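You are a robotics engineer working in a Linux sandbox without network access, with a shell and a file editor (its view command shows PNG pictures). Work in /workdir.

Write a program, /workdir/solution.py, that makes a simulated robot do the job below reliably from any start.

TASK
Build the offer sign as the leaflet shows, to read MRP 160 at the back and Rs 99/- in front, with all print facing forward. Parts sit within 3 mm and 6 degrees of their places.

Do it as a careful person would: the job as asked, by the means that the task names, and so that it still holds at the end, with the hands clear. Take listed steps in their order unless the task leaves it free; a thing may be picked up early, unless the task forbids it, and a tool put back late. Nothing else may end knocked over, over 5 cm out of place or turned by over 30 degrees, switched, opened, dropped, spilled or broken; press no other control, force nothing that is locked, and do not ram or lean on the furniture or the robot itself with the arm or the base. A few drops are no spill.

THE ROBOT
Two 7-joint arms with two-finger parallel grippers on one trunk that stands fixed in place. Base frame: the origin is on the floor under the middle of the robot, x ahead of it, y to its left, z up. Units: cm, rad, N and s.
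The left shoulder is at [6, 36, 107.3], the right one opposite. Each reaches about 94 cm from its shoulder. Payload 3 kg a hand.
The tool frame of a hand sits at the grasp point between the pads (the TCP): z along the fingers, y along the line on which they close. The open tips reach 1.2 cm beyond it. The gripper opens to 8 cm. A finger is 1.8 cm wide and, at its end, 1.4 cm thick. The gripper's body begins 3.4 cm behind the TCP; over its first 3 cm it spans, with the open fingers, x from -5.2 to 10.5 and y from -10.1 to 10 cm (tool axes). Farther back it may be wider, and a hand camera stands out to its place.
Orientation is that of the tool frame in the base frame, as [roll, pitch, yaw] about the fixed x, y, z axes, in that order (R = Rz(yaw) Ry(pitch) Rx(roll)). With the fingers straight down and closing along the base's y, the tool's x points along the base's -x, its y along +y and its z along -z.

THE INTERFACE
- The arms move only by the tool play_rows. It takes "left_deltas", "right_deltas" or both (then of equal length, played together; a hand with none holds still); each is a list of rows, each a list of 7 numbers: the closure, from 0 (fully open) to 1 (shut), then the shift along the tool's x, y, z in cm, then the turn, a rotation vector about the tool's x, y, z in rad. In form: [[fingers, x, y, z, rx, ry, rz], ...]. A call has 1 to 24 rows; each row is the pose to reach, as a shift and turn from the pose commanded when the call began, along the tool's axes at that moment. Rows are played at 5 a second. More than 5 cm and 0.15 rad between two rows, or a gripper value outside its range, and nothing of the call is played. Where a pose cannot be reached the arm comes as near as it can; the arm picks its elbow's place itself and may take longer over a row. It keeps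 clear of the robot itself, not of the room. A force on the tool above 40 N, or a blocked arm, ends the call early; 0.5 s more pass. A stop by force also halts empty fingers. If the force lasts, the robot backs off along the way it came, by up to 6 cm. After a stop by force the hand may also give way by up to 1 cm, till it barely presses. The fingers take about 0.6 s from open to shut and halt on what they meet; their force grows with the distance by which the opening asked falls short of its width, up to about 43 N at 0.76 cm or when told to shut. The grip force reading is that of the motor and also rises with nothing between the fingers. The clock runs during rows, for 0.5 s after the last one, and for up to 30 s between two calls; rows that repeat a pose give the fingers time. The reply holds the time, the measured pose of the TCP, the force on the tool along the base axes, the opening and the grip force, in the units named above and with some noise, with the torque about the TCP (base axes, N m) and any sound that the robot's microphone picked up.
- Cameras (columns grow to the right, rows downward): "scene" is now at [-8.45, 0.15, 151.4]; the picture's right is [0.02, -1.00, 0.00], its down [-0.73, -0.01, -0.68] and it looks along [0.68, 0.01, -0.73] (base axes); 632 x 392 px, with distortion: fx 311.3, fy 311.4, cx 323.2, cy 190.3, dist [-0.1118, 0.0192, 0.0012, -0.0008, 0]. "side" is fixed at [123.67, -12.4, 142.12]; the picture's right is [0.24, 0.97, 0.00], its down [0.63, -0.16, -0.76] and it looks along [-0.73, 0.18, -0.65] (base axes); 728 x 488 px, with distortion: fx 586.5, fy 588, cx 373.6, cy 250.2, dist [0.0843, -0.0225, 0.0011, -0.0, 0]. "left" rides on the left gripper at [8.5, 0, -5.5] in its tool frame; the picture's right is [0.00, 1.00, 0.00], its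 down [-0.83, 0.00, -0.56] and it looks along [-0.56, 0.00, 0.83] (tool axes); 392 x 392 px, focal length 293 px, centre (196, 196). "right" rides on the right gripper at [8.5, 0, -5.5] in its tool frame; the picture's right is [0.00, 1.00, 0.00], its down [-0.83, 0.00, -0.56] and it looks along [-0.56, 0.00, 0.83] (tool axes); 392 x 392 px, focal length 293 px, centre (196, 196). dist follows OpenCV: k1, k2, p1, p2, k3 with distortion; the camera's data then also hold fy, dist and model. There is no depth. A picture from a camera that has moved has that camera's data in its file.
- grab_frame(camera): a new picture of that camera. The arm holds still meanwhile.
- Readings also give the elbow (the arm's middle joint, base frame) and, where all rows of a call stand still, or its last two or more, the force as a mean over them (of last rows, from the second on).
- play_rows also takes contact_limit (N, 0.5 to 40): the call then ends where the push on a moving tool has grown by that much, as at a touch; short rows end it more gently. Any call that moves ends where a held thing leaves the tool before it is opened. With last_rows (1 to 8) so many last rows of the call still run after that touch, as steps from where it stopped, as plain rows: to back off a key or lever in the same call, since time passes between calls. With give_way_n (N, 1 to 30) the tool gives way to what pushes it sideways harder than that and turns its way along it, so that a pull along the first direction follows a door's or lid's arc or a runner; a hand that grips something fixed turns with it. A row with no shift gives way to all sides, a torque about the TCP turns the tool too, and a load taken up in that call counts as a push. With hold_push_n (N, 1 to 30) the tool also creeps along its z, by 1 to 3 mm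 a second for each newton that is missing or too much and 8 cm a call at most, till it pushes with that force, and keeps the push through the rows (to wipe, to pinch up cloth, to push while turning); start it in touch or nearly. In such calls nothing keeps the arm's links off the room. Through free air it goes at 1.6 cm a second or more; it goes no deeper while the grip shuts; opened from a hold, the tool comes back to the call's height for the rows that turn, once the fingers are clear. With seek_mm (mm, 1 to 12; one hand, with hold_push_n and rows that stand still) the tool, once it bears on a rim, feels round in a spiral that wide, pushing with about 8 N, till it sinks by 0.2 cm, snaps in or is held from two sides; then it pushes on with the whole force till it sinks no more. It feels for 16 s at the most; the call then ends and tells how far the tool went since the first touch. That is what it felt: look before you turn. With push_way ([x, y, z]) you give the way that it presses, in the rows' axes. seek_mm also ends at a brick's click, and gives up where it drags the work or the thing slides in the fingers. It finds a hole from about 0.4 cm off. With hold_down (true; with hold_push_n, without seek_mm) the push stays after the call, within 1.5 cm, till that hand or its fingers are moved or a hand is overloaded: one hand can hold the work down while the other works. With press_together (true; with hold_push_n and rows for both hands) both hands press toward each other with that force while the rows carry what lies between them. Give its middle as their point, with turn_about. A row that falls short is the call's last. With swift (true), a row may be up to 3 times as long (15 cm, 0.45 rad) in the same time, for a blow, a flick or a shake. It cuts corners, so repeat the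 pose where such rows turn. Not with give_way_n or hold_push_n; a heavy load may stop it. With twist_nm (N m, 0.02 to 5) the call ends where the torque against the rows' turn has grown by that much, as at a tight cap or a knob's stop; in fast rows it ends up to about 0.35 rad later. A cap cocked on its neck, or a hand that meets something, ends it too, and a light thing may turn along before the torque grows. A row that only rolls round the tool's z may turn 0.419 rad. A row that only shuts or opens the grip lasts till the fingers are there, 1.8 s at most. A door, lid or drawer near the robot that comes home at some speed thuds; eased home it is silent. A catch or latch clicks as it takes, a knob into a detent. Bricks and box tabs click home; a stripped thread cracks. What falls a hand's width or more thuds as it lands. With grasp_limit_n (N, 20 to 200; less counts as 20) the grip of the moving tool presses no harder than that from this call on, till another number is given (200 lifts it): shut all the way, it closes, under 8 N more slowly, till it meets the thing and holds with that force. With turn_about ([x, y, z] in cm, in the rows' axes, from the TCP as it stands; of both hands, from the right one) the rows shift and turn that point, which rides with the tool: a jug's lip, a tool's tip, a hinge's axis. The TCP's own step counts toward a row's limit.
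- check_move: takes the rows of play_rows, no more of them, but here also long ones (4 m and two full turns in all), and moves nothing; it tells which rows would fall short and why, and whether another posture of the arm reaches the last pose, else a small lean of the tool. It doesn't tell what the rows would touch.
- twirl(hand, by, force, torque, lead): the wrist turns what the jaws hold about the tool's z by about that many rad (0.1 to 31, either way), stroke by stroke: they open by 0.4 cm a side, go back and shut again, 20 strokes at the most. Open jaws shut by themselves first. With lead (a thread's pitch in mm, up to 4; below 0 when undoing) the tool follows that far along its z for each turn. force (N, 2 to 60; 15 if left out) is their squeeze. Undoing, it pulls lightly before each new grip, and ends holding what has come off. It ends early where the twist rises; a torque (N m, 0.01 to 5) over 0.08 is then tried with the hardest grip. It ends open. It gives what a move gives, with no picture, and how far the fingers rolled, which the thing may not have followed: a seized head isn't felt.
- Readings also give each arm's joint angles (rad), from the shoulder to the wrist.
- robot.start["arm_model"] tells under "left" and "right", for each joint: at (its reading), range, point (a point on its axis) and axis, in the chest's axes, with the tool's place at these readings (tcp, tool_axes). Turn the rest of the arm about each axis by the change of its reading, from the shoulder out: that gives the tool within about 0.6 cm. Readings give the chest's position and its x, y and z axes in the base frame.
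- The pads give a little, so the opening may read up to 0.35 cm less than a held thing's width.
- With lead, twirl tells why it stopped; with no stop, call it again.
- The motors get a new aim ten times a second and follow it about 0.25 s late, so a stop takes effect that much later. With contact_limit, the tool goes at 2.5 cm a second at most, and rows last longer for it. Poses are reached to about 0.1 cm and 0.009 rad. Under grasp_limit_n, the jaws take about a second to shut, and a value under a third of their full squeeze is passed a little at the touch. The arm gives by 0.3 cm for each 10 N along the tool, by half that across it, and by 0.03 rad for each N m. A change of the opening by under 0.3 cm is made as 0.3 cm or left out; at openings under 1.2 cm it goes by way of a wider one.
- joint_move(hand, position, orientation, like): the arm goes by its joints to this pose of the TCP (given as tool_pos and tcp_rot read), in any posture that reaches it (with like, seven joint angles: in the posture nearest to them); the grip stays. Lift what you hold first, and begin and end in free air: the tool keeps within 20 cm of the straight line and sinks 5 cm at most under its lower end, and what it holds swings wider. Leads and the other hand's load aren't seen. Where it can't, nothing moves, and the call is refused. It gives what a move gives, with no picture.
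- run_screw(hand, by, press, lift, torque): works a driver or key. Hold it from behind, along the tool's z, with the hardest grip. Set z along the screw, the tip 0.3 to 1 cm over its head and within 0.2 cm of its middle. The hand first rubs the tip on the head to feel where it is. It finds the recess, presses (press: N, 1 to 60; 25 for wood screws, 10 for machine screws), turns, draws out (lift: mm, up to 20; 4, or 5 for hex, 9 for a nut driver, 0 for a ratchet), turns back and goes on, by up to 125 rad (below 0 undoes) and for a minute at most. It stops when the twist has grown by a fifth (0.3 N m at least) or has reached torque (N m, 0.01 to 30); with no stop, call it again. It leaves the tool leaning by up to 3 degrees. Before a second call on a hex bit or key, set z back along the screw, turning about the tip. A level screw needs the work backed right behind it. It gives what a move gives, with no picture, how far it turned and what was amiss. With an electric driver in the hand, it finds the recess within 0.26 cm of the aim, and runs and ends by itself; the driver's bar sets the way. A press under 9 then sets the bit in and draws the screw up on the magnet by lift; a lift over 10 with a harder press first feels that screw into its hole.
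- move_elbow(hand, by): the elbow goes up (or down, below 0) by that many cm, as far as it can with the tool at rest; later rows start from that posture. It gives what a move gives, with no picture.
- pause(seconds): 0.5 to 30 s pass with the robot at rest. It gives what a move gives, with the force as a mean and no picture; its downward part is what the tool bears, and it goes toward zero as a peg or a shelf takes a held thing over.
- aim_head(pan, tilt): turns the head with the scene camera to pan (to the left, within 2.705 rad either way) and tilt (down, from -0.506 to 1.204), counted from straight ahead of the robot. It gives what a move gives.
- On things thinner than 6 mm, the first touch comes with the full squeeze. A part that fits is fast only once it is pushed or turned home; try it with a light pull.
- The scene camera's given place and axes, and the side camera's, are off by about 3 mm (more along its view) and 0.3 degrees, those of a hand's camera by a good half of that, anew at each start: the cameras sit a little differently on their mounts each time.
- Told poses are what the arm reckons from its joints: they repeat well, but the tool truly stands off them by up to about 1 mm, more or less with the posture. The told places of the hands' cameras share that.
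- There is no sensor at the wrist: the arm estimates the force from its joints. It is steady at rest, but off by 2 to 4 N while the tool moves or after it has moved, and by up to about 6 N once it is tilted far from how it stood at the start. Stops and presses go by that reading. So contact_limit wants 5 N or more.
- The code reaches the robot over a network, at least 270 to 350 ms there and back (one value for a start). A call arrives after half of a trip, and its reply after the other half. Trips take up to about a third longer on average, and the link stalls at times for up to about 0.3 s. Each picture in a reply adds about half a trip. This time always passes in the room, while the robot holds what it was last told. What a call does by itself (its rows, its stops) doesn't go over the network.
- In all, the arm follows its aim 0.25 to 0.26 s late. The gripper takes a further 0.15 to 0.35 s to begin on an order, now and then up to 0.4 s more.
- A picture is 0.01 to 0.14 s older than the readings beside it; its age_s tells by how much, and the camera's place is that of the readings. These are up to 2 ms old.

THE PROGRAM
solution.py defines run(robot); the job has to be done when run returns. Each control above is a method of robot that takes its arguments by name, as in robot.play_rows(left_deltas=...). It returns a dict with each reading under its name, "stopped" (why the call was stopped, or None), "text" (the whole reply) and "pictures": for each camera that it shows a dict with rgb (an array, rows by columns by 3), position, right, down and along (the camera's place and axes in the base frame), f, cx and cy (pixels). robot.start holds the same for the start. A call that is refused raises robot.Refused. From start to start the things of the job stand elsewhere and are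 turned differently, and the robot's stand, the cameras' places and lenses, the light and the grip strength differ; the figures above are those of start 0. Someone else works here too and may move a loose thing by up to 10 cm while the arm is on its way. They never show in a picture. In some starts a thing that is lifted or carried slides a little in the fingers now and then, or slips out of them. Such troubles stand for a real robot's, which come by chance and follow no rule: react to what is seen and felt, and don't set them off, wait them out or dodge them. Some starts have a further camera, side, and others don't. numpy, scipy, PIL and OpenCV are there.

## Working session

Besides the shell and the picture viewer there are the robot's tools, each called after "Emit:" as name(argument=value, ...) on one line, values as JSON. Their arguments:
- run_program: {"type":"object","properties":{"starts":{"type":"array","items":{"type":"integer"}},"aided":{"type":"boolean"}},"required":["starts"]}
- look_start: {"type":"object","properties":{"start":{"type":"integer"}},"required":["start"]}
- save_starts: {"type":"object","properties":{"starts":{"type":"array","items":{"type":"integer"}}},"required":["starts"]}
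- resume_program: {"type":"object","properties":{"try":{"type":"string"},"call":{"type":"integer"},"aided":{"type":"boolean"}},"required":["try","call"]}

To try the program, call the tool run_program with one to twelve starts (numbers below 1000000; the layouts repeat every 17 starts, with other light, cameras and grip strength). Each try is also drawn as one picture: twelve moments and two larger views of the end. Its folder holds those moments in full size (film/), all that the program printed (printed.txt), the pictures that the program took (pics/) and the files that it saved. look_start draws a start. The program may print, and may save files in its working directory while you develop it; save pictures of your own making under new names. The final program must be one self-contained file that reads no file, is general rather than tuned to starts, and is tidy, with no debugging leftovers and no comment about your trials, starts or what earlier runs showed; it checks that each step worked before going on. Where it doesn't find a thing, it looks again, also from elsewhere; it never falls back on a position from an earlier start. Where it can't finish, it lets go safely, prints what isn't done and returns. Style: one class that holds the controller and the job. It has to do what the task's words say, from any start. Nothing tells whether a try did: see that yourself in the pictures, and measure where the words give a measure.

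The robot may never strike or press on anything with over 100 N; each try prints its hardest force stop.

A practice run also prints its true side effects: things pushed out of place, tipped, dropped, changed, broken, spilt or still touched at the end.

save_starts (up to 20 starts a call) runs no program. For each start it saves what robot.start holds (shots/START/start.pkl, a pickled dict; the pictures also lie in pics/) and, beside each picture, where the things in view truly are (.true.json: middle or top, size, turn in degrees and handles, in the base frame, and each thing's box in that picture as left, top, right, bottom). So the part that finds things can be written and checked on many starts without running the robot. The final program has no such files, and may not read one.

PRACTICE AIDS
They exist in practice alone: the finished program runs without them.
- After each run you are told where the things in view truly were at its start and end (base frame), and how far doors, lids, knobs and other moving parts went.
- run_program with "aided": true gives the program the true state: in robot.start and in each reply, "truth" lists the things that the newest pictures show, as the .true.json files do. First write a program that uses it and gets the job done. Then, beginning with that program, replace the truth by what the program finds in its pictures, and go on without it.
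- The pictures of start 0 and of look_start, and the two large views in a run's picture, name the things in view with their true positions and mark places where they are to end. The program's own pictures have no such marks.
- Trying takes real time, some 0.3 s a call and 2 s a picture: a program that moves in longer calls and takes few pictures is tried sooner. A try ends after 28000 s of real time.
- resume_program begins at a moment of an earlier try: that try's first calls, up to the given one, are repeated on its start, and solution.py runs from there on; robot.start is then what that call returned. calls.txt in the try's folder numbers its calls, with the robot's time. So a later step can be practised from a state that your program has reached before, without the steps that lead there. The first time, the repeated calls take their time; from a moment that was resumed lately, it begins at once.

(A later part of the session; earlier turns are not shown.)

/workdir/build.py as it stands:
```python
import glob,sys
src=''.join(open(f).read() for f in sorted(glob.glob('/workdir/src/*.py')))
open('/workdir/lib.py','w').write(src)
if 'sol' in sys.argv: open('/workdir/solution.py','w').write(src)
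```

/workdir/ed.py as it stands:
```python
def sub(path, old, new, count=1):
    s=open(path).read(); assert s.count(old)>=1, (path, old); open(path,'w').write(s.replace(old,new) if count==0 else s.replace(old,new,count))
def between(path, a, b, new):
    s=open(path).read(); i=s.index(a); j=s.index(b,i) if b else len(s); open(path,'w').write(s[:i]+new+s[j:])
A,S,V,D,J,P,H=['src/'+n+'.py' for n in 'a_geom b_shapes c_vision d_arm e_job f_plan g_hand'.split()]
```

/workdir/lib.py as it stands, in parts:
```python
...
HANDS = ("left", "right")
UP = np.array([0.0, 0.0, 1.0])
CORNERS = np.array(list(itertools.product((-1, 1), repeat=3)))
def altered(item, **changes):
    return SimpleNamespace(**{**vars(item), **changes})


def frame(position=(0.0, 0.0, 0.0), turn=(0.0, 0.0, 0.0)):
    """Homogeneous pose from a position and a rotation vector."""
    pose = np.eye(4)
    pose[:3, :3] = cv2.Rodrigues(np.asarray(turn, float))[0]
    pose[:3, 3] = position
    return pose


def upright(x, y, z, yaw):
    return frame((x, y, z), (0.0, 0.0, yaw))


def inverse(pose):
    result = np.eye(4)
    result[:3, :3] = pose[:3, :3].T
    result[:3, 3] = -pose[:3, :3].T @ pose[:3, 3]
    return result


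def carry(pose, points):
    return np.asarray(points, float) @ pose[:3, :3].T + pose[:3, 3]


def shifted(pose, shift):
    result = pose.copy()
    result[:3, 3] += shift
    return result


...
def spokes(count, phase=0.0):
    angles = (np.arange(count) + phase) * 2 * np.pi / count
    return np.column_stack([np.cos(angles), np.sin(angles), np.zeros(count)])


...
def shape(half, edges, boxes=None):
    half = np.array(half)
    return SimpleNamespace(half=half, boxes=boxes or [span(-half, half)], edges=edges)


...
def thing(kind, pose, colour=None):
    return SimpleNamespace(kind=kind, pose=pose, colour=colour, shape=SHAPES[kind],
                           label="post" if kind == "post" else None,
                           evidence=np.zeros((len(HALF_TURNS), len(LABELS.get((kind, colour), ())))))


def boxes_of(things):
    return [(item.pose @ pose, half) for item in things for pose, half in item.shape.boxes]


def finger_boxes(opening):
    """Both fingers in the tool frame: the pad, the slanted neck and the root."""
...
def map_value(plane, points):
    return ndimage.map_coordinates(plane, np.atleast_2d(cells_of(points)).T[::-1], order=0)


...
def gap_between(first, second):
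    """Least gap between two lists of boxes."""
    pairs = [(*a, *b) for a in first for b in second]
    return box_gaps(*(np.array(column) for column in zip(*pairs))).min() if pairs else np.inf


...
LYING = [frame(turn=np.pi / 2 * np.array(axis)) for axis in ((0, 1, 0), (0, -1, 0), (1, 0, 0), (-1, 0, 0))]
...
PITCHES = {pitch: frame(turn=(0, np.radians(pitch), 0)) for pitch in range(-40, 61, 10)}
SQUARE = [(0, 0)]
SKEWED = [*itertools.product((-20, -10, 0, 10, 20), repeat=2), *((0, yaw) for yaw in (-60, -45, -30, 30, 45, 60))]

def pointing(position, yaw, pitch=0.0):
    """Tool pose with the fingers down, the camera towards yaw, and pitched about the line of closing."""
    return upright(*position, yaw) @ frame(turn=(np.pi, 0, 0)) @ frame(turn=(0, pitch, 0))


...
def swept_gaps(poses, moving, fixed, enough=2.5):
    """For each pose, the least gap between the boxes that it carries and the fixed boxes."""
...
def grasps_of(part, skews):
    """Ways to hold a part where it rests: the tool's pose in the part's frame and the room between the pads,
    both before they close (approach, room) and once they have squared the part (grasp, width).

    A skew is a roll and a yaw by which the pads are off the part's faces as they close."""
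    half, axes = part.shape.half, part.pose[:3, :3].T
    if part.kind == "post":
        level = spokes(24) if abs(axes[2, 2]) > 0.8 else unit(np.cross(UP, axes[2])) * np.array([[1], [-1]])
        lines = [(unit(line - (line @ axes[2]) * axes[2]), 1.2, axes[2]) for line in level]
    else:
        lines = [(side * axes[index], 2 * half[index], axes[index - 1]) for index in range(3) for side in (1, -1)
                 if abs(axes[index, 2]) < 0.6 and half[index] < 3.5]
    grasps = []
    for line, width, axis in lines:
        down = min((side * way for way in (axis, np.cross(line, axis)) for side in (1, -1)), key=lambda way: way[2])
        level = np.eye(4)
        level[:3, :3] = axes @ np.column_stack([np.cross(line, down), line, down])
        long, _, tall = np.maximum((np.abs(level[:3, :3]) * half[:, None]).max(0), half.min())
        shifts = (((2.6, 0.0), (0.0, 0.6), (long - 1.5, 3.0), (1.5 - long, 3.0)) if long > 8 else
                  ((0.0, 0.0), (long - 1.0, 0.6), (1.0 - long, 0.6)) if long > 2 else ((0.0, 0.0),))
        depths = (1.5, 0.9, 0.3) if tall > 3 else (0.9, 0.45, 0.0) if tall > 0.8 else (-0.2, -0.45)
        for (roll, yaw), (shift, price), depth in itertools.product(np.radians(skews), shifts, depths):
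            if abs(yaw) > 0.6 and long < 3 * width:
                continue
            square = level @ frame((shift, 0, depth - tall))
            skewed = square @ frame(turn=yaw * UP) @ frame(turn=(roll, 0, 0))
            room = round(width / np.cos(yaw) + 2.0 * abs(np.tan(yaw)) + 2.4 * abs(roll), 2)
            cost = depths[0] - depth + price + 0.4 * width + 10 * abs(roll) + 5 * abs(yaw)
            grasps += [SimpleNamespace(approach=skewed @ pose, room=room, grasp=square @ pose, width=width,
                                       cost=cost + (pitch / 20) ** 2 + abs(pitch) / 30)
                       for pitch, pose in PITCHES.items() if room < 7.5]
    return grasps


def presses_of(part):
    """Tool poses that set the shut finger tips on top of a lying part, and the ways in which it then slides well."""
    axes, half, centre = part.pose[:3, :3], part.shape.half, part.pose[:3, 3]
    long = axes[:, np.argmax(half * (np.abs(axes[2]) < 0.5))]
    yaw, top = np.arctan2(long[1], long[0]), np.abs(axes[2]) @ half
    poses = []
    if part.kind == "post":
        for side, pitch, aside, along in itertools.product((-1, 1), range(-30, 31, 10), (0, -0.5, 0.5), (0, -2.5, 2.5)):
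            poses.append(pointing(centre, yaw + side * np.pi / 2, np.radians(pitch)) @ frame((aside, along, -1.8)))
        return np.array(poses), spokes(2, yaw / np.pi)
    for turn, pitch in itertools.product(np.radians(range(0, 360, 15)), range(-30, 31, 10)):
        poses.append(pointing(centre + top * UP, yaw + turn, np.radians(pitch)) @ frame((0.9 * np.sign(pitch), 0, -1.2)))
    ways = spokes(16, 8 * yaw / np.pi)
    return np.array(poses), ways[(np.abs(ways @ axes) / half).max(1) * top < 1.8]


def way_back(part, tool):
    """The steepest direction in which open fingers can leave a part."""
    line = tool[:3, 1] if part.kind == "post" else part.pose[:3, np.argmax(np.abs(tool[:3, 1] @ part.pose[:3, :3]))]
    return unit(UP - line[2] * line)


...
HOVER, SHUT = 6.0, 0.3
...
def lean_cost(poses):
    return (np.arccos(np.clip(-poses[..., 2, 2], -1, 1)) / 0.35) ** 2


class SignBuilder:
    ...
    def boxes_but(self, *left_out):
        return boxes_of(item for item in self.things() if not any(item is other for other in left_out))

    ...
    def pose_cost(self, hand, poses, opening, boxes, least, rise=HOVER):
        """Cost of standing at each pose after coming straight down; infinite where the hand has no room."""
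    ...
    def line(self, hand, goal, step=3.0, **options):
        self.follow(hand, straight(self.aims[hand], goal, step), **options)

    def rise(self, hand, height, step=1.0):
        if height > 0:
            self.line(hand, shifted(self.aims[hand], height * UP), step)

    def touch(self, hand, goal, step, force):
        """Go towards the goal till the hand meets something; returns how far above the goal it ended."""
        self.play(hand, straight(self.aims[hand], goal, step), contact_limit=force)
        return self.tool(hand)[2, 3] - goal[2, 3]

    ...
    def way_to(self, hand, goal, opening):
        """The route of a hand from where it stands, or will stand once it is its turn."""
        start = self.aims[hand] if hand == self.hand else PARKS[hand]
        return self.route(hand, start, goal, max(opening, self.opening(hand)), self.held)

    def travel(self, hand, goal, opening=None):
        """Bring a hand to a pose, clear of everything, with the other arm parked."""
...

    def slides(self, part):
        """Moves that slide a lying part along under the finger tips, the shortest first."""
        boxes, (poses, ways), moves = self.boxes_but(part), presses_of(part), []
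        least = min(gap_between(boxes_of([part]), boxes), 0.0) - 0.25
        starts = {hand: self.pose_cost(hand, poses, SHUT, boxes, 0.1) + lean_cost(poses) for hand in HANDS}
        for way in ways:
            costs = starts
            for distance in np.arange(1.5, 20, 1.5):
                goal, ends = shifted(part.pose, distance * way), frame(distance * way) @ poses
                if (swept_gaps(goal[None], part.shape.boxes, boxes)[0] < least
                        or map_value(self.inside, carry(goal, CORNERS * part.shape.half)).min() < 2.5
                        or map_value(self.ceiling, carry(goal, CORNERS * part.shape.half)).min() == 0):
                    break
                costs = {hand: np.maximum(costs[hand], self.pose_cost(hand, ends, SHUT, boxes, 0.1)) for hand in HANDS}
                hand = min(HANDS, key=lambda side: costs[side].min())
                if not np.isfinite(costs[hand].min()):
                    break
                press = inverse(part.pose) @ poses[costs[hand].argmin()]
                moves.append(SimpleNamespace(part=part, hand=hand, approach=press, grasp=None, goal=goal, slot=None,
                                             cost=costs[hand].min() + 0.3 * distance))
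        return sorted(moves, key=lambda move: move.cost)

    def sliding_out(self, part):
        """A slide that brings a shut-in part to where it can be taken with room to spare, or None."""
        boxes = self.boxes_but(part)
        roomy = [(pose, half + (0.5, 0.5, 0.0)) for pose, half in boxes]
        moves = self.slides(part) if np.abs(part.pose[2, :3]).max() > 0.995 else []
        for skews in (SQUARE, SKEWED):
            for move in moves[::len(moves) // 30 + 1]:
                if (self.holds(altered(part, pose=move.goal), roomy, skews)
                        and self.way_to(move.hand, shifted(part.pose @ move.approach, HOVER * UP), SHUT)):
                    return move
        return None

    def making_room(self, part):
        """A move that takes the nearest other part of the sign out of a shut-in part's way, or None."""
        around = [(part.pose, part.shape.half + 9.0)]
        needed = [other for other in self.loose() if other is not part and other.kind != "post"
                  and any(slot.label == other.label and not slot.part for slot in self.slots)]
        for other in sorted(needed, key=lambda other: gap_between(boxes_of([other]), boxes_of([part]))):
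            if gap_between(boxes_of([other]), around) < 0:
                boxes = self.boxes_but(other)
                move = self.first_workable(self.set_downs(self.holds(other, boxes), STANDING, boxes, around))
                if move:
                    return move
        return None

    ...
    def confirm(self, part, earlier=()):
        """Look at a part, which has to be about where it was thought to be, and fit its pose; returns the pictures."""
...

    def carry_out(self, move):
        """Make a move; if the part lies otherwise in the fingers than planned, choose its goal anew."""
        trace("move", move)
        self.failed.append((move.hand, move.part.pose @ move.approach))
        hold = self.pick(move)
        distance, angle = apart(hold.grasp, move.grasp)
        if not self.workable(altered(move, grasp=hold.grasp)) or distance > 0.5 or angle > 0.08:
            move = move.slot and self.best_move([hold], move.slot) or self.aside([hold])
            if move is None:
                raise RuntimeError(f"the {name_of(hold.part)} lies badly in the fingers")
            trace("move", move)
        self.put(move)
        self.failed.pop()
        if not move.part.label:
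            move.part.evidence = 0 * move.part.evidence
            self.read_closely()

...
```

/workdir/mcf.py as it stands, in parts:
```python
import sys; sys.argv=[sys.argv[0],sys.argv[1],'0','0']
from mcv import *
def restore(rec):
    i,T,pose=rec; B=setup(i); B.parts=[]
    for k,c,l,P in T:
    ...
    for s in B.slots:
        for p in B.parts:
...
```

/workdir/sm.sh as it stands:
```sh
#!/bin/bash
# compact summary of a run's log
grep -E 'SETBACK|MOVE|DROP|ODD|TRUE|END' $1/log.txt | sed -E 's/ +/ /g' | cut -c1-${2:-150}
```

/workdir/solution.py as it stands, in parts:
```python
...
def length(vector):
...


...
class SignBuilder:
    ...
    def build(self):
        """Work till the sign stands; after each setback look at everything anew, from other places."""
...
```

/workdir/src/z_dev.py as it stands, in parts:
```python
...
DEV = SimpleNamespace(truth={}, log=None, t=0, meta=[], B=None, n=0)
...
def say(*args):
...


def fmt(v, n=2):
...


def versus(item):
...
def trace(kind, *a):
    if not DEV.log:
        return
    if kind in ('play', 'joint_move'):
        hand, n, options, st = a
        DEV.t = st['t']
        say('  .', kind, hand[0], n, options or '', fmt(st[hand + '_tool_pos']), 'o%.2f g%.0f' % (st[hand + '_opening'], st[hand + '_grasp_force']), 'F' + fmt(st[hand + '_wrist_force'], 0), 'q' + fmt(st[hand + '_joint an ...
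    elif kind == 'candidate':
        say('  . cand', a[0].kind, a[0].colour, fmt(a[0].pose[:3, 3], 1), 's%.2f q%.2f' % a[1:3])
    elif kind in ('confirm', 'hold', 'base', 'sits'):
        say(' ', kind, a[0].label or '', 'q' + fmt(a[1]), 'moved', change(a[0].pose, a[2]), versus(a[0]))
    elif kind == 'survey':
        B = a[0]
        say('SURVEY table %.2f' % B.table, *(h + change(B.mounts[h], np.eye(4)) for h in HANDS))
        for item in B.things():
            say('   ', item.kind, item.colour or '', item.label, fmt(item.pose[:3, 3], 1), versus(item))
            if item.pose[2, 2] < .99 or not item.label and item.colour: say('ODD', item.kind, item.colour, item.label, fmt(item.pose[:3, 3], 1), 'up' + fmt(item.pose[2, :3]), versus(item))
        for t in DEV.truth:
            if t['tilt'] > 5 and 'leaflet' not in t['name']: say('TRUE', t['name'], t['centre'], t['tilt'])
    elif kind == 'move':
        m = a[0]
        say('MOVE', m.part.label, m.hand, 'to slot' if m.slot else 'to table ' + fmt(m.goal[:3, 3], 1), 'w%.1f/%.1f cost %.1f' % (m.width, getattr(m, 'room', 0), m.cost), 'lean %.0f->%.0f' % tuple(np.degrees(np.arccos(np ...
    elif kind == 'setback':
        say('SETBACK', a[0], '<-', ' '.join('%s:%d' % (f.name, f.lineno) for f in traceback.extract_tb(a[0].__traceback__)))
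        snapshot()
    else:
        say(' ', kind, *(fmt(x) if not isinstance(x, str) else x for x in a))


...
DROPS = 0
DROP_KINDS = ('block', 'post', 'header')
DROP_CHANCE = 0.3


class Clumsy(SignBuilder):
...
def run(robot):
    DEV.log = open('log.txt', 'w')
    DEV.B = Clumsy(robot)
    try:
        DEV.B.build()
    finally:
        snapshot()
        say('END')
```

View /workdir/v/a.png

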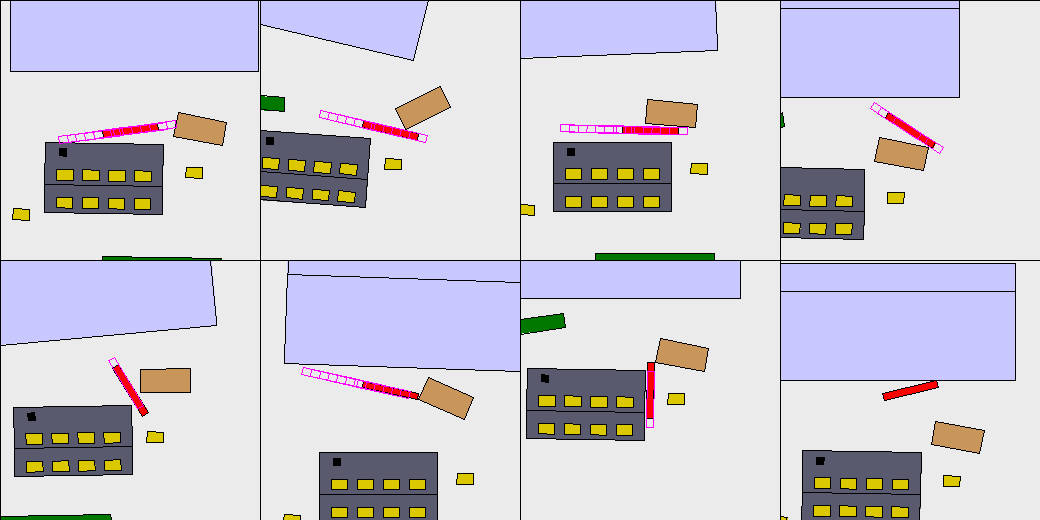

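```bash
cd /workdir && cat > e.py <<'EOF'
from ed import *
between(D,'SQUARE = [','\n\ndef pointing','''# How open pads may stand off a part: by a roll and a yaw in degrees, and by a share of their travel.
SQUARE = [(0, 0, 0)]
SKEWED = [*itertools.product((-20, -10, 0, 10, 20), (-20, 0, 20), [0]),
          *itertools.product([0], (-60, -45, -30, -15, 15, 30, 45, 60), [0]),
          *itertools.product([0], (-45, -30, -15, 0, 15, 30, 45), (-1, -0.5, 0.5, 1))]
''')
sub(D,'''    both before they close (approach, room) and once they have squared the part (grasp, width).

    A skew is a roll and a yaw by which the pads are off the part's faces as they close."""''','''    both before they close (approach, room) and once they have squared the part (grasp, width)."""''')
between(D,'        for (roll, yaw), (shift','    return grasps\n','''        for skew, (shift, price), depth in itertools.product(skews, shifts, depths):
            roll, yaw = np.radians(skew[:2])
            room = width / np.cos(yaw) + 2.0 * abs(np.tan(yaw)) + 2.4 * abs(roll)
            if room > 6.8 or abs(yaw) > 0.6 and long < 3 * width:
                continue
            aside, square = skew[2] * (7.0 - room) / 2, level @ frame((shift, 0, depth - tall))
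            skewed = square @ frame(turn=yaw * UP) @ frame((0, aside, 0), (roll, 0, 0))
            cost = depths[0] - depth + price + 0.4 * width + 10 * abs(roll) + 5 * abs(yaw) + 0.5 * abs(aside)
            grasps += [SimpleNamespace(approach=skewed @ pose, room=round(room + 2 * abs(aside), 2), grasp=square @ pose,
                                       width=width, cost=cost + (pitch / 20) ** 2 + abs(pitch) / 30)
                       for pitch, pose in PITCHES.items()]
''')
between(D,'def presses_of(','def way_back(','''def slides_of(part):
    """Ways to slide a lying part with the shut finger tips: their poses, the direction, and whether they bear on it."""
    axes, half, centre = part.pose[:3, :3], part.shape.half, part.pose[:3, 3]
    long = axes[:, np.argmax(half * (np.abs(axes[2]) < 0.5))]
    yaw, top, pitches = np.arctan2(long[1], long[0]), np.abs(axes[2]) @ half, np.radians(range(-40, 41, 10))

    def tips(point, turns):
        return np.array([pointing(point, yaw + turn, pitch) @ frame((0.9 * np.sign(pitch), 0, -1.2))
                         for turn in turns for pitch in pitches])

    if part.kind != "post":
        poses, ways = tips(centre + top * UP, np.radians(range(0, 360, 15))), spokes(16, 8 * yaw / np.pi)
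        return [(poses, way, True) for way in ways if (np.abs(way @ axes) / half).max() * top < 1.8]
    ways, turns = spokes(4, 2 * yaw / np.pi), (-np.pi / 2, np.pi / 2)
    poses = np.array([pointing(centre, yaw + turn, pitch) @ frame((aside, along, -1.8)) for turn in turns
                      for pitch in pitches[1:-1] for aside in (0, -0.5, 0.5) for along in (0, -2.5, 2.5)])
    beside = [np.vstack([tips(centre - gap * way - 0.35 * UP, turns) for gap in (1.0, 1.8, 2.6)]) for way in ways[1::2]]
    return [(poses, way, True) for way in ways[::2]] + [(*pair, False) for pair in zip(beside, ways[1::2])]


''')
between(P,'    def slides(','    def sliding_out(','''    def slides(self, part):
        """Moves that slide a lying part along with the finger tips, cheapest first."""
        boxes, own, moves = self.boxes_but(part), boxes_of([part]), []
        least = min(gap_between(own, boxes), 0.0) - 0.25
        for (poses, way, bearing), hand in itertools.product(slides_of(part), HANDS):
            slack = np.zeros(len(poses)) if bearing else swept_gaps(poses, finger_boxes(SHUT), own)
            costs = self.pose_cost(hand, poses, SHUT, boxes if bearing else boxes + own, 0.1) + slack
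            for distance in np.arange(1.5, 20, 1.5):
                goal, paths = shifted(part.pose, distance * way), np.outer(distance + slack, way)
                ends, corners = poses.copy(), carry(goal, CORNERS * part.shape.half)
                ends[:, :3, 3] += paths
                costs = np.maximum(costs, self.pose_cost(hand, ends, SHUT, boxes, 0.1))
                best = np.argmin(costs + lean_cost(poses))
                if (np.isinf(costs[best]) or swept_gaps(goal[None], part.shape.boxes, boxes)[0] < least
                        or map_value(self.inside, corners).min() < 3 or not map_value(self.ceiling, corners).all()):
                    break
                moves.append(SimpleNamespace(part=part, hand=hand, approach=inverse(part.pose) @ poses[best], grasp=None,
                                             path=paths[best], bearing=bearing, goal=goal, slot=None,
                                             cost=costs[best] + lean_cost(poses[best]) + 0.3 * distance))
        return sorted(moves, key=lambda move: move.cost)

''')
sub(H,'''    def carry_out(self, move):
        """Make a move; if the part lies otherwise in the fingers than planned, choose its goal anew."""
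        trace("move", move)
''','''    def slide(self, move):
        """Slide a lying part along, with the shut finger tips on it or behind it."""
        hand, part = move.hand, move.part
        self.travel(hand, shifted(part.pose @ move.approach, HOVER * UP), SHUT)
        self.confirm(part)
        self.line(hand, shifted(part.pose @ move.approach, 1.2 * UP), 1.0, contact_limit=8)
        self.touch(hand, shifted(part.pose @ move.approach, -0.6 * UP), 0.2, 6)
        self.line(hand, shifted(self.aims[hand], (-0.15 if move.bearing else 0.2) * UP))
        self.touch(hand, shifted(self.aims[hand], move.path), 0.4, 15)
        self.rise(hand, HOVER)
        part.pose = move.goal
        self.confirm(part)

    def carry_out(self, move):
        """Make a move; if the part lies otherwise in the fingers than planned, choose its goal anew."""
        trace("move", move)
        if move.grasp is None:
            self.slide(move)
            return
''')
sub('src/z_dev.py',"""        m = a[0]
""","""        m = a[0]
        if m.grasp is None:
            return say('MOVE SLIDE', m.part.label, m.hand, fmt(m.path, 1), m.bearing, 'cost %.1f' % m.cost)
""")
EOF
python e.py && python build.py && (timeout 560 python mc.py post 20 1 d > p1.txt & timeout 560 python mc.py post 20 2 d > p2.txt; wait; cat p1.txt p2.txt | grep -v ' ok ' | cut -c1-140; cat p1.txt p2.txt | awk '{print $NF}' | tr '\n' ' ')
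```

```text
7 BAD  *BLEACH:r0/w2.4/c4.0r0 FAIL t17
16 BAD  FAIL t5
9 BAD  *BLEACH:r0/w2.4/c1.0r0 FAIL t6
post {True: 17, False: 3}
7 BAD  FAIL t3
2 BAD  *BLEACH:r10/w2.4/c7.0r0 FAIL t2
10 BAD  *BLEACH:r0/w2.4/c2.3r0 SLIDE2/c0.5r1 SLIDE2/c0.5r1 SLIDE2/c0.5r1 SLIDE2/c0.5r1 SLIDE2/c0.5r1 t26
7 BAD  FAIL t1
7 BAD  *BLEACH:r0/w2.4/c4.0r0 FAIL t2
7 BAD  FAIL t1
post {True: 14, False: 6}
t16 t9 t10 t17 t0 t5 t2 t10 t19 t1 t9 t2 t0 t0 t6 t11 t0 t3 t1 t2 3} t3 t6 t6 t10 t3 t2 t2 t2 t26 t1 t2 t4 t1 t1 t6 t0 t21 t11 t0 t9 6} 
```

```bash
cd /workdir && cat > e.py <<'EOF'
from ed import *
between(D,'def slides_of(','def way_back(','''def slides_of(part):
    """Ways to slide a lying part with the shut finger tips: their poses, the direction, and whether they bear on it."""
    axes, half, centre = part.pose[:3, :3], part.shape.half, part.pose[:3, 3]
    long = axes[:, np.argmax(half * (np.abs(axes[2]) < 0.5))]
    yaw, top, pitches = np.arctan2(long[1], long[0]), np.abs(axes[2]) @ half, np.radians(range(-40, 41, 10))
    if part.kind != "post":
        poses = [pointing(centre + top * UP, yaw + turn, pitch) @ frame((0.9 * np.sign(pitch), 0, -1.2))
                 for turn in np.radians(range(0, 360, 15)) for pitch in pitches[1:-1]]
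        return [(np.array(poses), way, True) for way in spokes(16, 8 * yaw / np.pi)
                if (np.abs(way @ axes) / half).max() * top < 1.8]
    ways, turns = spokes(4, 2 * yaw / np.pi), (-np.pi / 2, np.pi / 2)
    poses = [pointing(centre, yaw + turn, pitch) @ frame((aside, along, -1.8)) for turn in turns
             for pitch in pitches[1:-1] for aside in (0, -0.5, 0.5) for along in (0, -2.5, 2.5)]
    slides = [(np.array(poses), way, True) for way in ways[::2]]
    for way, turn in zip(ways[3::-2], turns):
        poses = [pointing(centre - 0.8 * way - 0.15 * UP + along * long, yaw + side * turn, -side * pitch)
                 @ frame((-0.9 * side, 0, -1.2)) for side in (1, -1) for pitch in pitches[4:] for along in (0, -1.2, 1.2)]
        slides.append((np.array(poses), way, False))
    return slides


''')
between(P,'    def slides(','    def making_room(','''    def slides(self, part):
        """Moves that slide a lying part along with the finger tips, cheapest first."""
        boxes, moves = self.boxes_but(part), []
        least = min(gap_between(boxes_of([part]), boxes), 0.0) - 0.25
        for (poses, way, bearing), hand in itertools.product(slides_of(part), HANDS):
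            costs = self.pose_cost(hand, poses, SHUT, boxes, 0.1)
            for distance in np.arange(1.5, 20, 1.5):
                goal = shifted(part.pose, distance * way)
                costs = np.maximum(costs, self.pose_cost(hand, frame(distance * way) @ poses, SHUT, boxes, 0.1))
                best, corners = np.argmin(costs + lean_cost(poses)), carry(goal, CORNERS * part.shape.half)
                if (np.isinf(costs[best]) or swept_gaps(goal[None], part.shape.boxes, boxes)[0] < least
                        or map_value(self.inside, corners).min() < 3 or not map_value(self.ceiling, corners).all()):
                    break
                moves.append(SimpleNamespace(part=part, hand=hand, approach=inverse(part.pose) @ poses[best],
                                             grasp=None, bearing=bearing, goal=goal, slot=None,
                                             cost=costs[best] + lean_cost(poses[best]) + 0.3 * distance))
        return sorted(moves, key=lambda move: move.cost)

    def sliding_out(self, part):
        """A slide that brings a shut-in part to where it can be taken with room to spare, or None."""
        roomy = [(pose, half + (0.5, 0.5, 0.0)) for pose, half in self.boxes_but(part)]
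        moves = self.slides(part) if np.abs(part.pose[2, :3]).max() > 0.995 else []
        for skews, move in itertools.product((SQUARE, SKEWED), moves[::len(moves) // 30 + 1]):
            holds = self.holds(altered(part, pose=move.goal), roomy, skews)
            if (len(holds) > 3 and self.way_to(move.hand, shifted(part.pose @ move.approach, HOVER * UP), SHUT)
                    and any(self.way_to(hold.hand, shifted(move.goal @ hold.approach, HOVER * UP), hold.room + 0.5)
                            for hold in holds[:4])):
                return move
        return None

''')
between(H,'        self.touch(hand, shifted(part.pose @ move.approach, -0.6','        self.rise(hand, HOVER)\n        part.pose = move.goal','''        self.touch(hand, shifted(part.pose @ move.approach, -0.6 * move.bearing * UP), 0.2, 6)
        self.line(hand, shifted(self.aims[hand], -0.15 * move.bearing * UP))
        self.touch(hand, shifted(self.aims[hand], move.goal[:3, 3] - part.pose[:3, 3]), 0.4, 15)
''')
sub('src/z_dev.py',"fmt(m.path, 1)","fmt(m.goal[:3, 3] - m.part.pose[:3, 3], 1)")
EOF
python e.py && python build.py && cat > t17.py <<'EOF'
from data import *
p=thing('post',upright(50,0,74.6,0.3)@LYING[0],'grey')
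for poses,way,b in slides_of(p):
    if not b:
        for T in poses[[0,9,15,24]]:
            c=carry(T,[(0.9,0,1.2),(-0.9,0,1.2),(0,0,-3)])-p.pose[:3,3]; print(way,np.round(c@way,2),np.round(c[:,2],2))
EOF
python t17.py; python mcf.py post | tr '\n' ';'
```

```text
[ 0.3  -0.96  0.  ] [-0.8 -2.6 -1.7] [-0.15 -0.15  4.05]
[ 0.3  -0.96  0.  ] [-0.8  -2.36  0.52] [-0.15  0.75  3.94]
[ 0.3  -0.96  0.  ] [-2.6 -0.8 -1.7] [-0.15 -0.15  4.05]
[ 0.3  -0.96  0.  ] [-2.36 -0.8   0.52] [ 0.75 -0.15  3.94]
[-0.3   0.96  0.  ] [-0.8 -2.6 -1.7] [-0.15 -0.15  4.05]
[-0.3   0.96  0.  ] [-0.8  -2.36  0.52] [-0.15  0.75  3.94]
[-0.3   0.96  0.  ] [-2.6 -0.8 -1.7] [-0.15 -0.15  4.05]
[-0.3   0.96  0.  ] [-2.36 -0.8   0.52] [ 0.75 -0.15  3.94]
7 12 0 0;16 6 0 1;9 8 0 0;7 3 0 0;2 1 0 0;10 16 0 6;7 1 0 0;7 0 0 0;
```

```bash
cd /workdir && cat > e.py <<'EOF'
from ed import *
Z='src/z_dev.py'
sub(Z,"DROP_CHANCE = 0.3\n","DROP_CHANCE = 0.3\nSKIP = 0\n")
sub(Z,"    try:\n        DEV.B.build()","    DEV.B.slots = DEV.B.slots[SKIP:]\n    try:\n        DEV.B.build()")
sub(Z,"if t['tilt'] > 5 and 'leaflet' not in t['name']: say('TRUE', t['name'], t['centre'], t['tilt'])","if t['tilt'] > 5 and 'leaflet' not in t['name'] and not any(length(i.pose[:3, 3] - t['centre']) < 0.3 for i in B.parts): say('TRUE', t['name'], t['centre'], t['tilt'])")
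sub(Z,"say('SETBACK', a[0], '<-', ' '.join('%s:%d' % (f.name, f.lineno) for f in traceback.extract_tb(a[0].__traceback__)))","say('SETBACK', a[0], '<-', '/'.join(f.name for f in traceback.extract_tb(a[0].__traceback__)[2:] if f.name not in ('carry_out', 'follow', 'play')))")
sub(Z,"'up' + fmt(item.pose[2, :3]), versus(item))","'up' + fmt(item.pose[2, :3]), versus(item).split('yaw')[0])")
EOF
python e.py; cat > mk.sh <<'EOF'
#!/bin/bash
# mk.sh DROPS KINDS CHANCE SKIP : dev solution with injected drops
python build.py sol && sed -i "s/^DROPS = 0/DROPS = ${1:-0}/; s/^DROP_KINDS = .*/DROP_KINDS = '${2:-block post header}'.split()/; s/^DROP_CHANCE = .*/DROP_CHANCE = ${3:-0.3}/; s/^SKIP = 0/SKIP = ${4:-0}/" solution.py
EOF
chmod +x mk.sh; ./mk.sh 2 post 0.8 8; sed -i 's/^OFFSETS = \(.*\) \* 3/OFFSETS = (\1 * 2)[:7]/' solution.py; grep -E '^(DROP|SKIP|OFFSETS)' solution.py
```

```text
OFFSETS = ([(0, 0, 0), (-2, 2, -3), (2, -2, -3), (-2, -2, 2), (2, 2, -5)] * 2)[:7]
DROPS = 2
DROP_KINDS = 'post'.split()
DROP_CHANCE = 0.8
SKIP = 8
```

Emit:
run_program(starts=[45,46,47,48], aided=true)

```text
start 45: the program ran to its end; ended at 674 s after 376 calls; force stops 0; side effects: none; picture: runs/021_start45/film.png
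truly, at the start (base frame, cm): sign base middle [57.8, 2.1, 76.9], turned 0.0 degrees; red word block middle [61.3, 18.4, 76.3], turned -82.0 degrees; white one block middle [42.5, 4.6, 76.3], turned 165.0 degrees; white six block middle [44.3, 0.1, 76.3], turned -172.0 degrees; white zero block middle [61.0, -8.7, 76.3], turned 75.0 degrees; green word block middle [56.6, 11.3, 76.3], turned 88.0 degrees; yellow nine block middle [47.6, 13.0, 76.3], turned -4.0 degrees; yellow nine block middle [45.5, -11.4, 76.3], turned -41.0 degrees; yellow stroke block middle [56.4, -7.7, 76.3], turned 175.0 degrees; sign post middle [77.1, 10.3, 79.3], turned -102.0 degrees; sign post middle [81.7, 9.2, 79.3], turned -102.0 degrees; sign header middle [36.6, 3.3, 77.1], turned -82.0 degrees; sign leaflet middle [54.2, 32.1, 87.3], turned 3.0 degrees; white eight block middle [43.2, -3.5, 76.3], turned -4.0 degrees; yellow five block middle [72.5, 3.5, 76.3], turned -2.0 degrees; soap middle [92.0, -11.0, 75.3], turned 3.0 degrees
truly, at the end (base frame, cm): sign base middle [57.8, 2.1, 76.9], turned 0.0 degrees; red word block middle [59.9, 21.6, 76.5], turned -99.0 degrees; white one block middle [42.5, 4.6, 76.3], turned 165.0 degrees; white six block middle [44.3, 0.1, 76.3], turned -172.0 degrees; white zero block middle [61.0, -8.7, 76.3], turned 75.0 degrees; green word block middle [56.6, 11.3, 76.3], turned 88.0 degrees; yellow nine block middle [47.6, 13.0, 76.3], turned -4.0 degrees; yellow nine block middle [45.5, -11.4, 76.3], turned -41.0 degrees; yellow stroke block middle [56.4, -7.7, 76.3], turned 175.0 degrees; sign post middle [70.1, 4.1, 74.6], turned 171.0 degrees; sign post middle [50.8, 6.4, 81.5], turned -180.0 degrees; sign header middle [36.6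, 3.3, 77.1], turned -82.0 degrees; sign leaflet middle [54.1, 32.1, 87.3], turned 3.0 degrees
Setback: the part slipped out of the fingers.
Setback: the post lies badly in the fingers.
Setback: the part slipped out of the fingers.
Setback: no way to take hold of the post.
Setback: no way to take hold of the post.
Setback: no way to take hold of the post.
Setback: no way to take hold of the post.
Not in place: post, header.

start 46: the program ran to its end; ended at 613 s after 331 calls; force stops 0; side effects: none; picture: runs/021_start46/film.png
truly, at the start (base frame, cm): sign base middle [53.7, -7.5, 76.9], turned 103.0 degrees; red word block middle [65.1, -2.2, 76.3], turned 137.0 degrees; white one block middle [53.3, 7.0, 76.3], turned 75.0 degrees; white six block middle [69.4, -10.6, 76.3], turned 163.0 degrees; white zero block middle [31.5, -17.0, 76.3], turned 91.0 degrees; green word block middle [42.8, -0.2, 76.3], turned -78.0 degrees; yellow nine block middle [76.4, -4.7, 76.3], turned -50.0 degrees; yellow nine block middle [32.2, -12.6, 76.3], turned 154.0 degrees; yellow stroke block middle [74.6, -13.8, 76.3], turned 136.0 degrees; sign post middle [66.7, 13.3, 79.3], turned -88.0 degrees; sign post middle [71.5, 13.5, 79.3], turned -88.0 degrees; sign header middle [35.7, 10.0, 77.1], turned -109.0 degrees; sign leaflet middle [50.0, 33.4, 87.3], turned -4.0 degrees; post holder middle [69.1, 13.4, 75.5], turned 92.0 degrees; yellow five block middle [67.5, 3.5, 76.3], turned -2.0 degrees; white eight block middle [38.2, -3.5, 76.3], turned -4.0 degrees
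truly, at the end (base frame, cm): sign base middle [53.7, -7.5, 76.9], turned 103.0 degrees; red word block middle [65.1, -2.2, 76.3], turned 137.0 degrees; white one block middle [53.3, 7.0, 76.3], turned 75.0 degrees; white six block middle [69.4, -10.6, 76.3], turned 163.0 degrees; white zero block middle [31.5, -17.0, 76.3], turned 91.0 degrees; green word block middle [42.8, -0.2, 76.3], turned -78.0 degrees; yellow nine block middle [76.4, -4.7, 76.3], turned -50.0 degrees; yellow nine block middle [32.2, -12.6, 76.3], turned 154.0 degrees; yellow stroke block middle [74.6, -13.8, 76.3], turned 136.0 degrees; sign post middle [51.1, -15.3, 81.5], turned -76.0 degrees; sign post middle [66.4, 6.4, 78.7], turned -84.0 degrees; sign header middle [35.7, 10.0, 77.1], turned -109.0 degrees; sign leaflet middle [50.0, 33.4, 87.3], turned -4.0 degrees
Setback: the part slipped out of the fingers.
Setback: the part slipped out of the fingers.
Setback: the post is not to be seen.
Setback: the post is not to be seen.
Setback: the post is not to be seen.
Setback: the post is not to be seen.
Setback: the post is not to be seen.
Not in place: post, header.

start 47: the program ran to its end; ended at 731 s after 403 calls; force stops 0; side effects: none; picture: runs/021_start47/film.png
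truly, at the start (base frame, cm): sign base middle [51.5, 0.5, 76.9], turned -1.0 degrees; red word block middle [77.1, 9.4, 76.3], turned -91.0 degrees; white one block middle [73.1, 4.6, 76.3], turned 173.0 degrees; white six block middle [49.8, 9.9, 76.3], turned 178.0 degrees; white zero block middle [32.4, -5.0, 76.3], turned 34.0 degrees; green word block middle [49.8, -11.8, 76.3], turned 21.0 degrees; yellow nine block middle [76.7, 0.1, 76.3], turned -89.0 degrees; yellow nine block middle [44.0, -18.2, 76.3], turned -162.0 degrees; yellow stroke block middle [71.3, -1.0, 76.3], turned -42.0 degrees; sign post middle [65.7, 11.7, 79.3], turned -98.0 degrees; sign post middle [70.4, 11.0, 79.3], turned -98.0 degrees; sign header middle [41.8, 15.3, 77.1], turned -1.0 degrees; sign leaflet middle [51.6, 32.2, 87.3], turned -12.0 degrees; yellow five block middle [67.5, 3.5, 76.3], turned -2.0 degrees; white eight block middle [38.2, -3.5, 76.3], turned -4.0 degrees; post holder middle [68.1, 11.3, 75.5], turned 82.0 degrees
truly, at the end (base frame, cm): sign base middle [51.5, 0.5, 76.9], turned -1.0 degrees; red word block middle [77.1, 9.4, 76.3], turned -91.0 degrees; white one block middle [73.1, 4.6, 76.3], turned 173.0 degrees; white six block middle [39.0, 15.0, 76.3], turned 59.0 degrees; white zero block middle [32.4, -5.0, 76.3], turned 34.0 degrees; green word block middle [49.8, -11.8, 76.3], turned 21.0 degrees; yellow nine block middle [76.7, 0.1, 76.3], turned -89.0 degrees; yellow nine block middle [44.0, -18.2, 76.3], turned -162.0 degrees; yellow stroke block middle [71.3, -1.0, 76.3], turned -42.0 degrees; sign post middle [44.5, 4.9, 81.5], turned 145.0 degrees; sign post middle [58.5, 4.6, 81.5], turned -127.0 degrees; sign header middle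 [51.6, 4.8, 87.6], turned -1.0 degrees; sign leaflet middle [51.6, 32.2, 87.3], turned -12.0 degrees
Setback: the part slipped out of the fingers.
Setback: the part slipped out of the fingers.
Setback: the base is not where it should be.
The sign is built.

start 48: the program ran to its end; ended at 624 s after 330 calls; force stops 0; side effects: none; picture: runs/021_start48/film.png
truly, at the start (base frame, cm): sign base middle [62.8, 7.1, 76.9], turned 0.0 degrees; red word block middle [82.1, -3.6, 76.3], turned -127.0 degrees; white one block middle [47.5, -7.6, 76.3], turned -36.0 degrees; white six block middle [69.0, -12.1, 76.3], turned -175.0 degrees; white zero block middle [68.0, -2.5, 76.3], turned -142.0 degrees; green word block middle [64.4, -9.7, 76.3], turned 125.0 degrees; yellow nine block middle [75.8, -4.4, 76.3], turned -69.0 degrees; yellow nine block middle [50.1, -2.7, 76.3], turned -153.0 degrees; yellow stroke block middle [86.8, 14.3, 76.3], turned -102.0 degrees; sign post middle [73.4, 18.6, 79.3], turned -64.0 degrees; sign post middle [77.7, 20.7, 79.3], turned -64.0 degrees; sign header middle [56.1, 21.7, 77.1], turned 8.0 degrees; sign leaflet middle [63.6, 39.4, 87.3], turned 0.0 degrees; post holder middle [75.6, 19.7, 75.5], turned 116.0 degrees; white eight block middle [48.2, 1.5, 76.3], turned -4.0 degrees; yellow five block middle [77.5, 8.5, 76.3], turned -2.0 degrees
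truly, at the end (base frame, cm): sign base middle [62.8, 7.1, 76.9], turned 0.0 degrees; red word block middle [82.1, -3.6, 76.3], turned -127.0 degrees; white one block middle [47.5, -7.6, 76.3], turned -36.0 degrees; white six block middle [69.0, -12.1, 76.3], turned -175.0 degrees; white zero block middle [68.0, -2.5, 76.3], turned -142.0 degrees; green word block middle [64.4, -9.7, 76.3], turned 125.0 degrees; yellow nine block middle [75.8, -4.4, 76.3], turned -69.0 degrees; yellow nine block middle [50.1, -2.7, 76.3], turned -153.0 degrees; yellow stroke block middle [86.8, 14.3, 76.3], turned -102.0 degrees; sign post middle [69.8, 11.4, 81.5], turned -58.0 degrees; sign post middle [55.8, 11.4, 81.5], turned 55.0 degrees; sign header middle [62.7, 11.5, 87.6], turned 0.0 degrees; sign leaflet middle [63.6, 39.4, 87.3], turned 0.0 degrees
Setback: the part slipped out of the fingers.
Setback: the part slipped out of the fingers.
Setback: the fingers missed the post.
Setback: the base is not where it should be.
The sign is built.
```

```bash
cd /workdir && for s in 45 46 47 48; do echo == $s; ./sm.sh runs/021_start$s 120 | awk '{k=$2$3$4$5$6; if (seen[k]++<2 || $2=="MOVE") print}'; done
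```

```text
== 45
 115.1 MOVE post left to slot w1.2/1.2 cost 0.5 lean 0->0
 134.0 DROP post [61.8 8.0 86.9]
 137.6 SETBACK the part slipped out of the fingers <- put/set_opening
 218.1 ODD post grey post [65.2 14.2 74.6] up[-1.00 -0.00 0.00] err [-0.07 0.07 -0.02] 
 218.1 ODD block red MRP [59.8 21.6 76.5] up[0.71 -0.03 0.71] err [-0.08 0.00 -0.01] 
 218.1 MOVE post left to slot w1.2/1.2 cost 1.5 lean 0->0
 269.5 MOVE post left to table [66.0 -12.0 74.6] w1.2/1.2 cost 18.7 lean 0->0
 290.5 SETBACK the post lies badly in the fingers <- 
 354.8 ODD post grey post [65.2 14.2 74.8] up[-1.00 0.00 -0.00] err [-0.02 0.10 0.15] 
 354.8 ODD block red MRP [59.9 21.6 76.6] up[0.69 -0.02 0.72] err [-0.04 0.02 0.09] 
 354.8 MOVE post right to table [75.0 -6.0 74.6] w1.2/1.2 cost 17.7 lean 0->0
 384.1 DROP post [70.1 4.0 85.1]
 387.7 SETBACK the part slipped out of the fingers <- put/set_opening
 451.2 ODD block red MRP [59.8 21.6 76.6] up[0.69 -0.01 0.72] err [-0.06 0.02 0.08] 
 451.2 ODD post grey post [70.0 4.1 74.5] up[-1.00 -0.00 -0.00] err [-0.13 -0.02 -0.05] 
 451.2 SETBACK no way to take hold of the post <- next_move
 524.8 ODD block red MRP [59.9 21.6 76.6] up[0.70 -0.01 0.72] err [-0.04 0.02 0.08] 
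 524.8 ODD post grey post [70.1 4.1 74.5] up[-1.00 -0.00 -0.00] err [-0.05 -0.02 -0.06] 
 524.8 SETBACK no way to take hold of the post <- next_move
 591.7 ODD post grey post [70.0 4.1 74.5] up[-1.00 0.00 -0.00] err [-0.09 -0.03 -0.05] 
 673.9 END
== 46
 102.9 MOVE post left to slot w1.2/1.2 cost 0.5 lean 0->0
 120.5 DROP post [66.4 6.3 86.7]
 124.0 SETBACK the part slipped out of the fingers <- put/set_opening
 186.1 MOVE post right to slot w1.2/1.2 cost 0.6 lean 0->0
 213.6 DROP post [66.7 13.3 84.8]
 217.3 SETBACK the part slipped out of the fingers <- put/set_opening
 279.8 MOVE post left to slot w1.2/1.2 cost 0.5 lean 0->0
 320.0 SETBACK the post is not to be seen <- next_move
 381.9 SETBACK the post is not to be seen <- next_move
 612.5 END
== 47
 122.9 MOVE post left to slot w1.2/1.2 cost 0.6 lean 0->0
 144.7 DROP post [47.5 5.6 91.9]
 147.9 SETBACK the part slipped out of the fingers <- put/set_opening
 213.2 MOVE post right to slot w1.2/1.2 cost 0.5 lean 0->0
 243.7 DROP post [49.9 6.5 87.0]
 247.1 SETBACK the part slipped out of the fingers <- put/set_opening
 307.6 ODD post grey post [43.5 7.1 74.6] up[-1.00 -0.00 0.00] err [0.13 -0.07 0.02] 
 307.6 ODD post grey post [46.6 11.1 74.6] up[-1.00 0.00 -0.00] err [0.09 0.16 0.02] 
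 307.6 ODD block white None [49.7 12.5 74.9] up[0.00 1.00 -0.00] err [0.10 0.03 -0.00] 
 307.6 MOVE BLEACH right to table [66.0 -12.0 77.1] w2.4/2.4 cost 1.4 lean 0->0
 353.1 MOVE post right to slot w1.2/1.2 cost 14.8 lean 30->60
 392.0 SETBACK the base is not where it should be <- put/put/owner_in
 457.9 ODD post grey post [43.5 7.2 74.6] up[-1.00 0.00 0.00] err [0.14 -0.03 0.03] 
 457.9 ODD block white None [49.6 12.5 74.9] up[-0.00 1.00 0.00] err [0.03 0.01 0.00] 
 457.9 MOVE post left to slot w1.2/4.1 cost 15.1 lean 40->50
 504.7 MOVE BLEACH left to slot w2.4/2.4 cost 1.0 lean 0->0
 541.6 MOVE None left to table [33.0 12.0 74.9] w2.8/2.8 cost 29.1 lean 30->30
 595.3 MOVE None right to table [36.0 12.0 76.3] w2.8/2.8 cost 16.2 lean 30->60
 647.2 MOVE 6 right to table [39.0 15.0 76.3] w2.8/2.8 cost 1.3 lean 0->0
 686.7 MOVE 6 right to table [39.0 15.0 76.3] w2.8/2.8 cost 1.1 lean 0->0
 731.1 END
== 48
 105.8 MOVE post left to slot w1.2/1.2 cost 0.5 lean 0->0
 119.8 MOVE post left to slot w1.3/0.0 cost 0.0 lean 0->0
 123.2 DROP post [59.8 13.1 87.3]
 126.7 SETBACK the part slipped out of the fingers <- put/set_opening
 193.6 ODD post grey post [65.6 18.2 74.6] up[-1.00 -0.00 -0.00] err [0.04 0.05 0.03] 
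 193.6 MOVE post left to slot w1.2/1.2 cost 1.1 lean 0->0
 230.3 DROP post [55.8 11.5 86.9]
 233.9 SETBACK the part slipped out of the fingers <- put/set_opening
 296.3 ODD post grey post [65.7 18.4 74.6] up[-1.00 -0.00 0.00] err [0.08 0.18 0.03] 
 296.3 MOVE BLEACH right to table [42.0 15.0 77.1] w2.4/2.4 cost 1.1 lean 0->0
 341.4 MOVE SLIDE post left [-0.1 3.0 0.0] False cost 2.1
 376.5 MOVE post left to slot w1.2/7.0 cost 28.8 lean 0->90
 391.7 SETBACK the fingers missed the post <- pick
 456.7 ODD post grey post [65.9 24.2 74.6] up[-1.00 -0.00 0.00] err [-0.11 0.28 0.04] 
 456.7 TRUE sign post [66.0, 23.9, 74.6] 90
 456.7 MOVE post right to slot w1.2/7.0 cost 24.6 lean 10->80
 482.0 MOVE post right to slot w1.2/0.0 cost 17.3 lean 10->80
 497.5 SETBACK the base is not where it should be <- put/put/insert/owner_in
 568.4 MOVE BLEACH right to slot w2.4/2.4 cost 1.4 lean 0->0
 623.8 END
```

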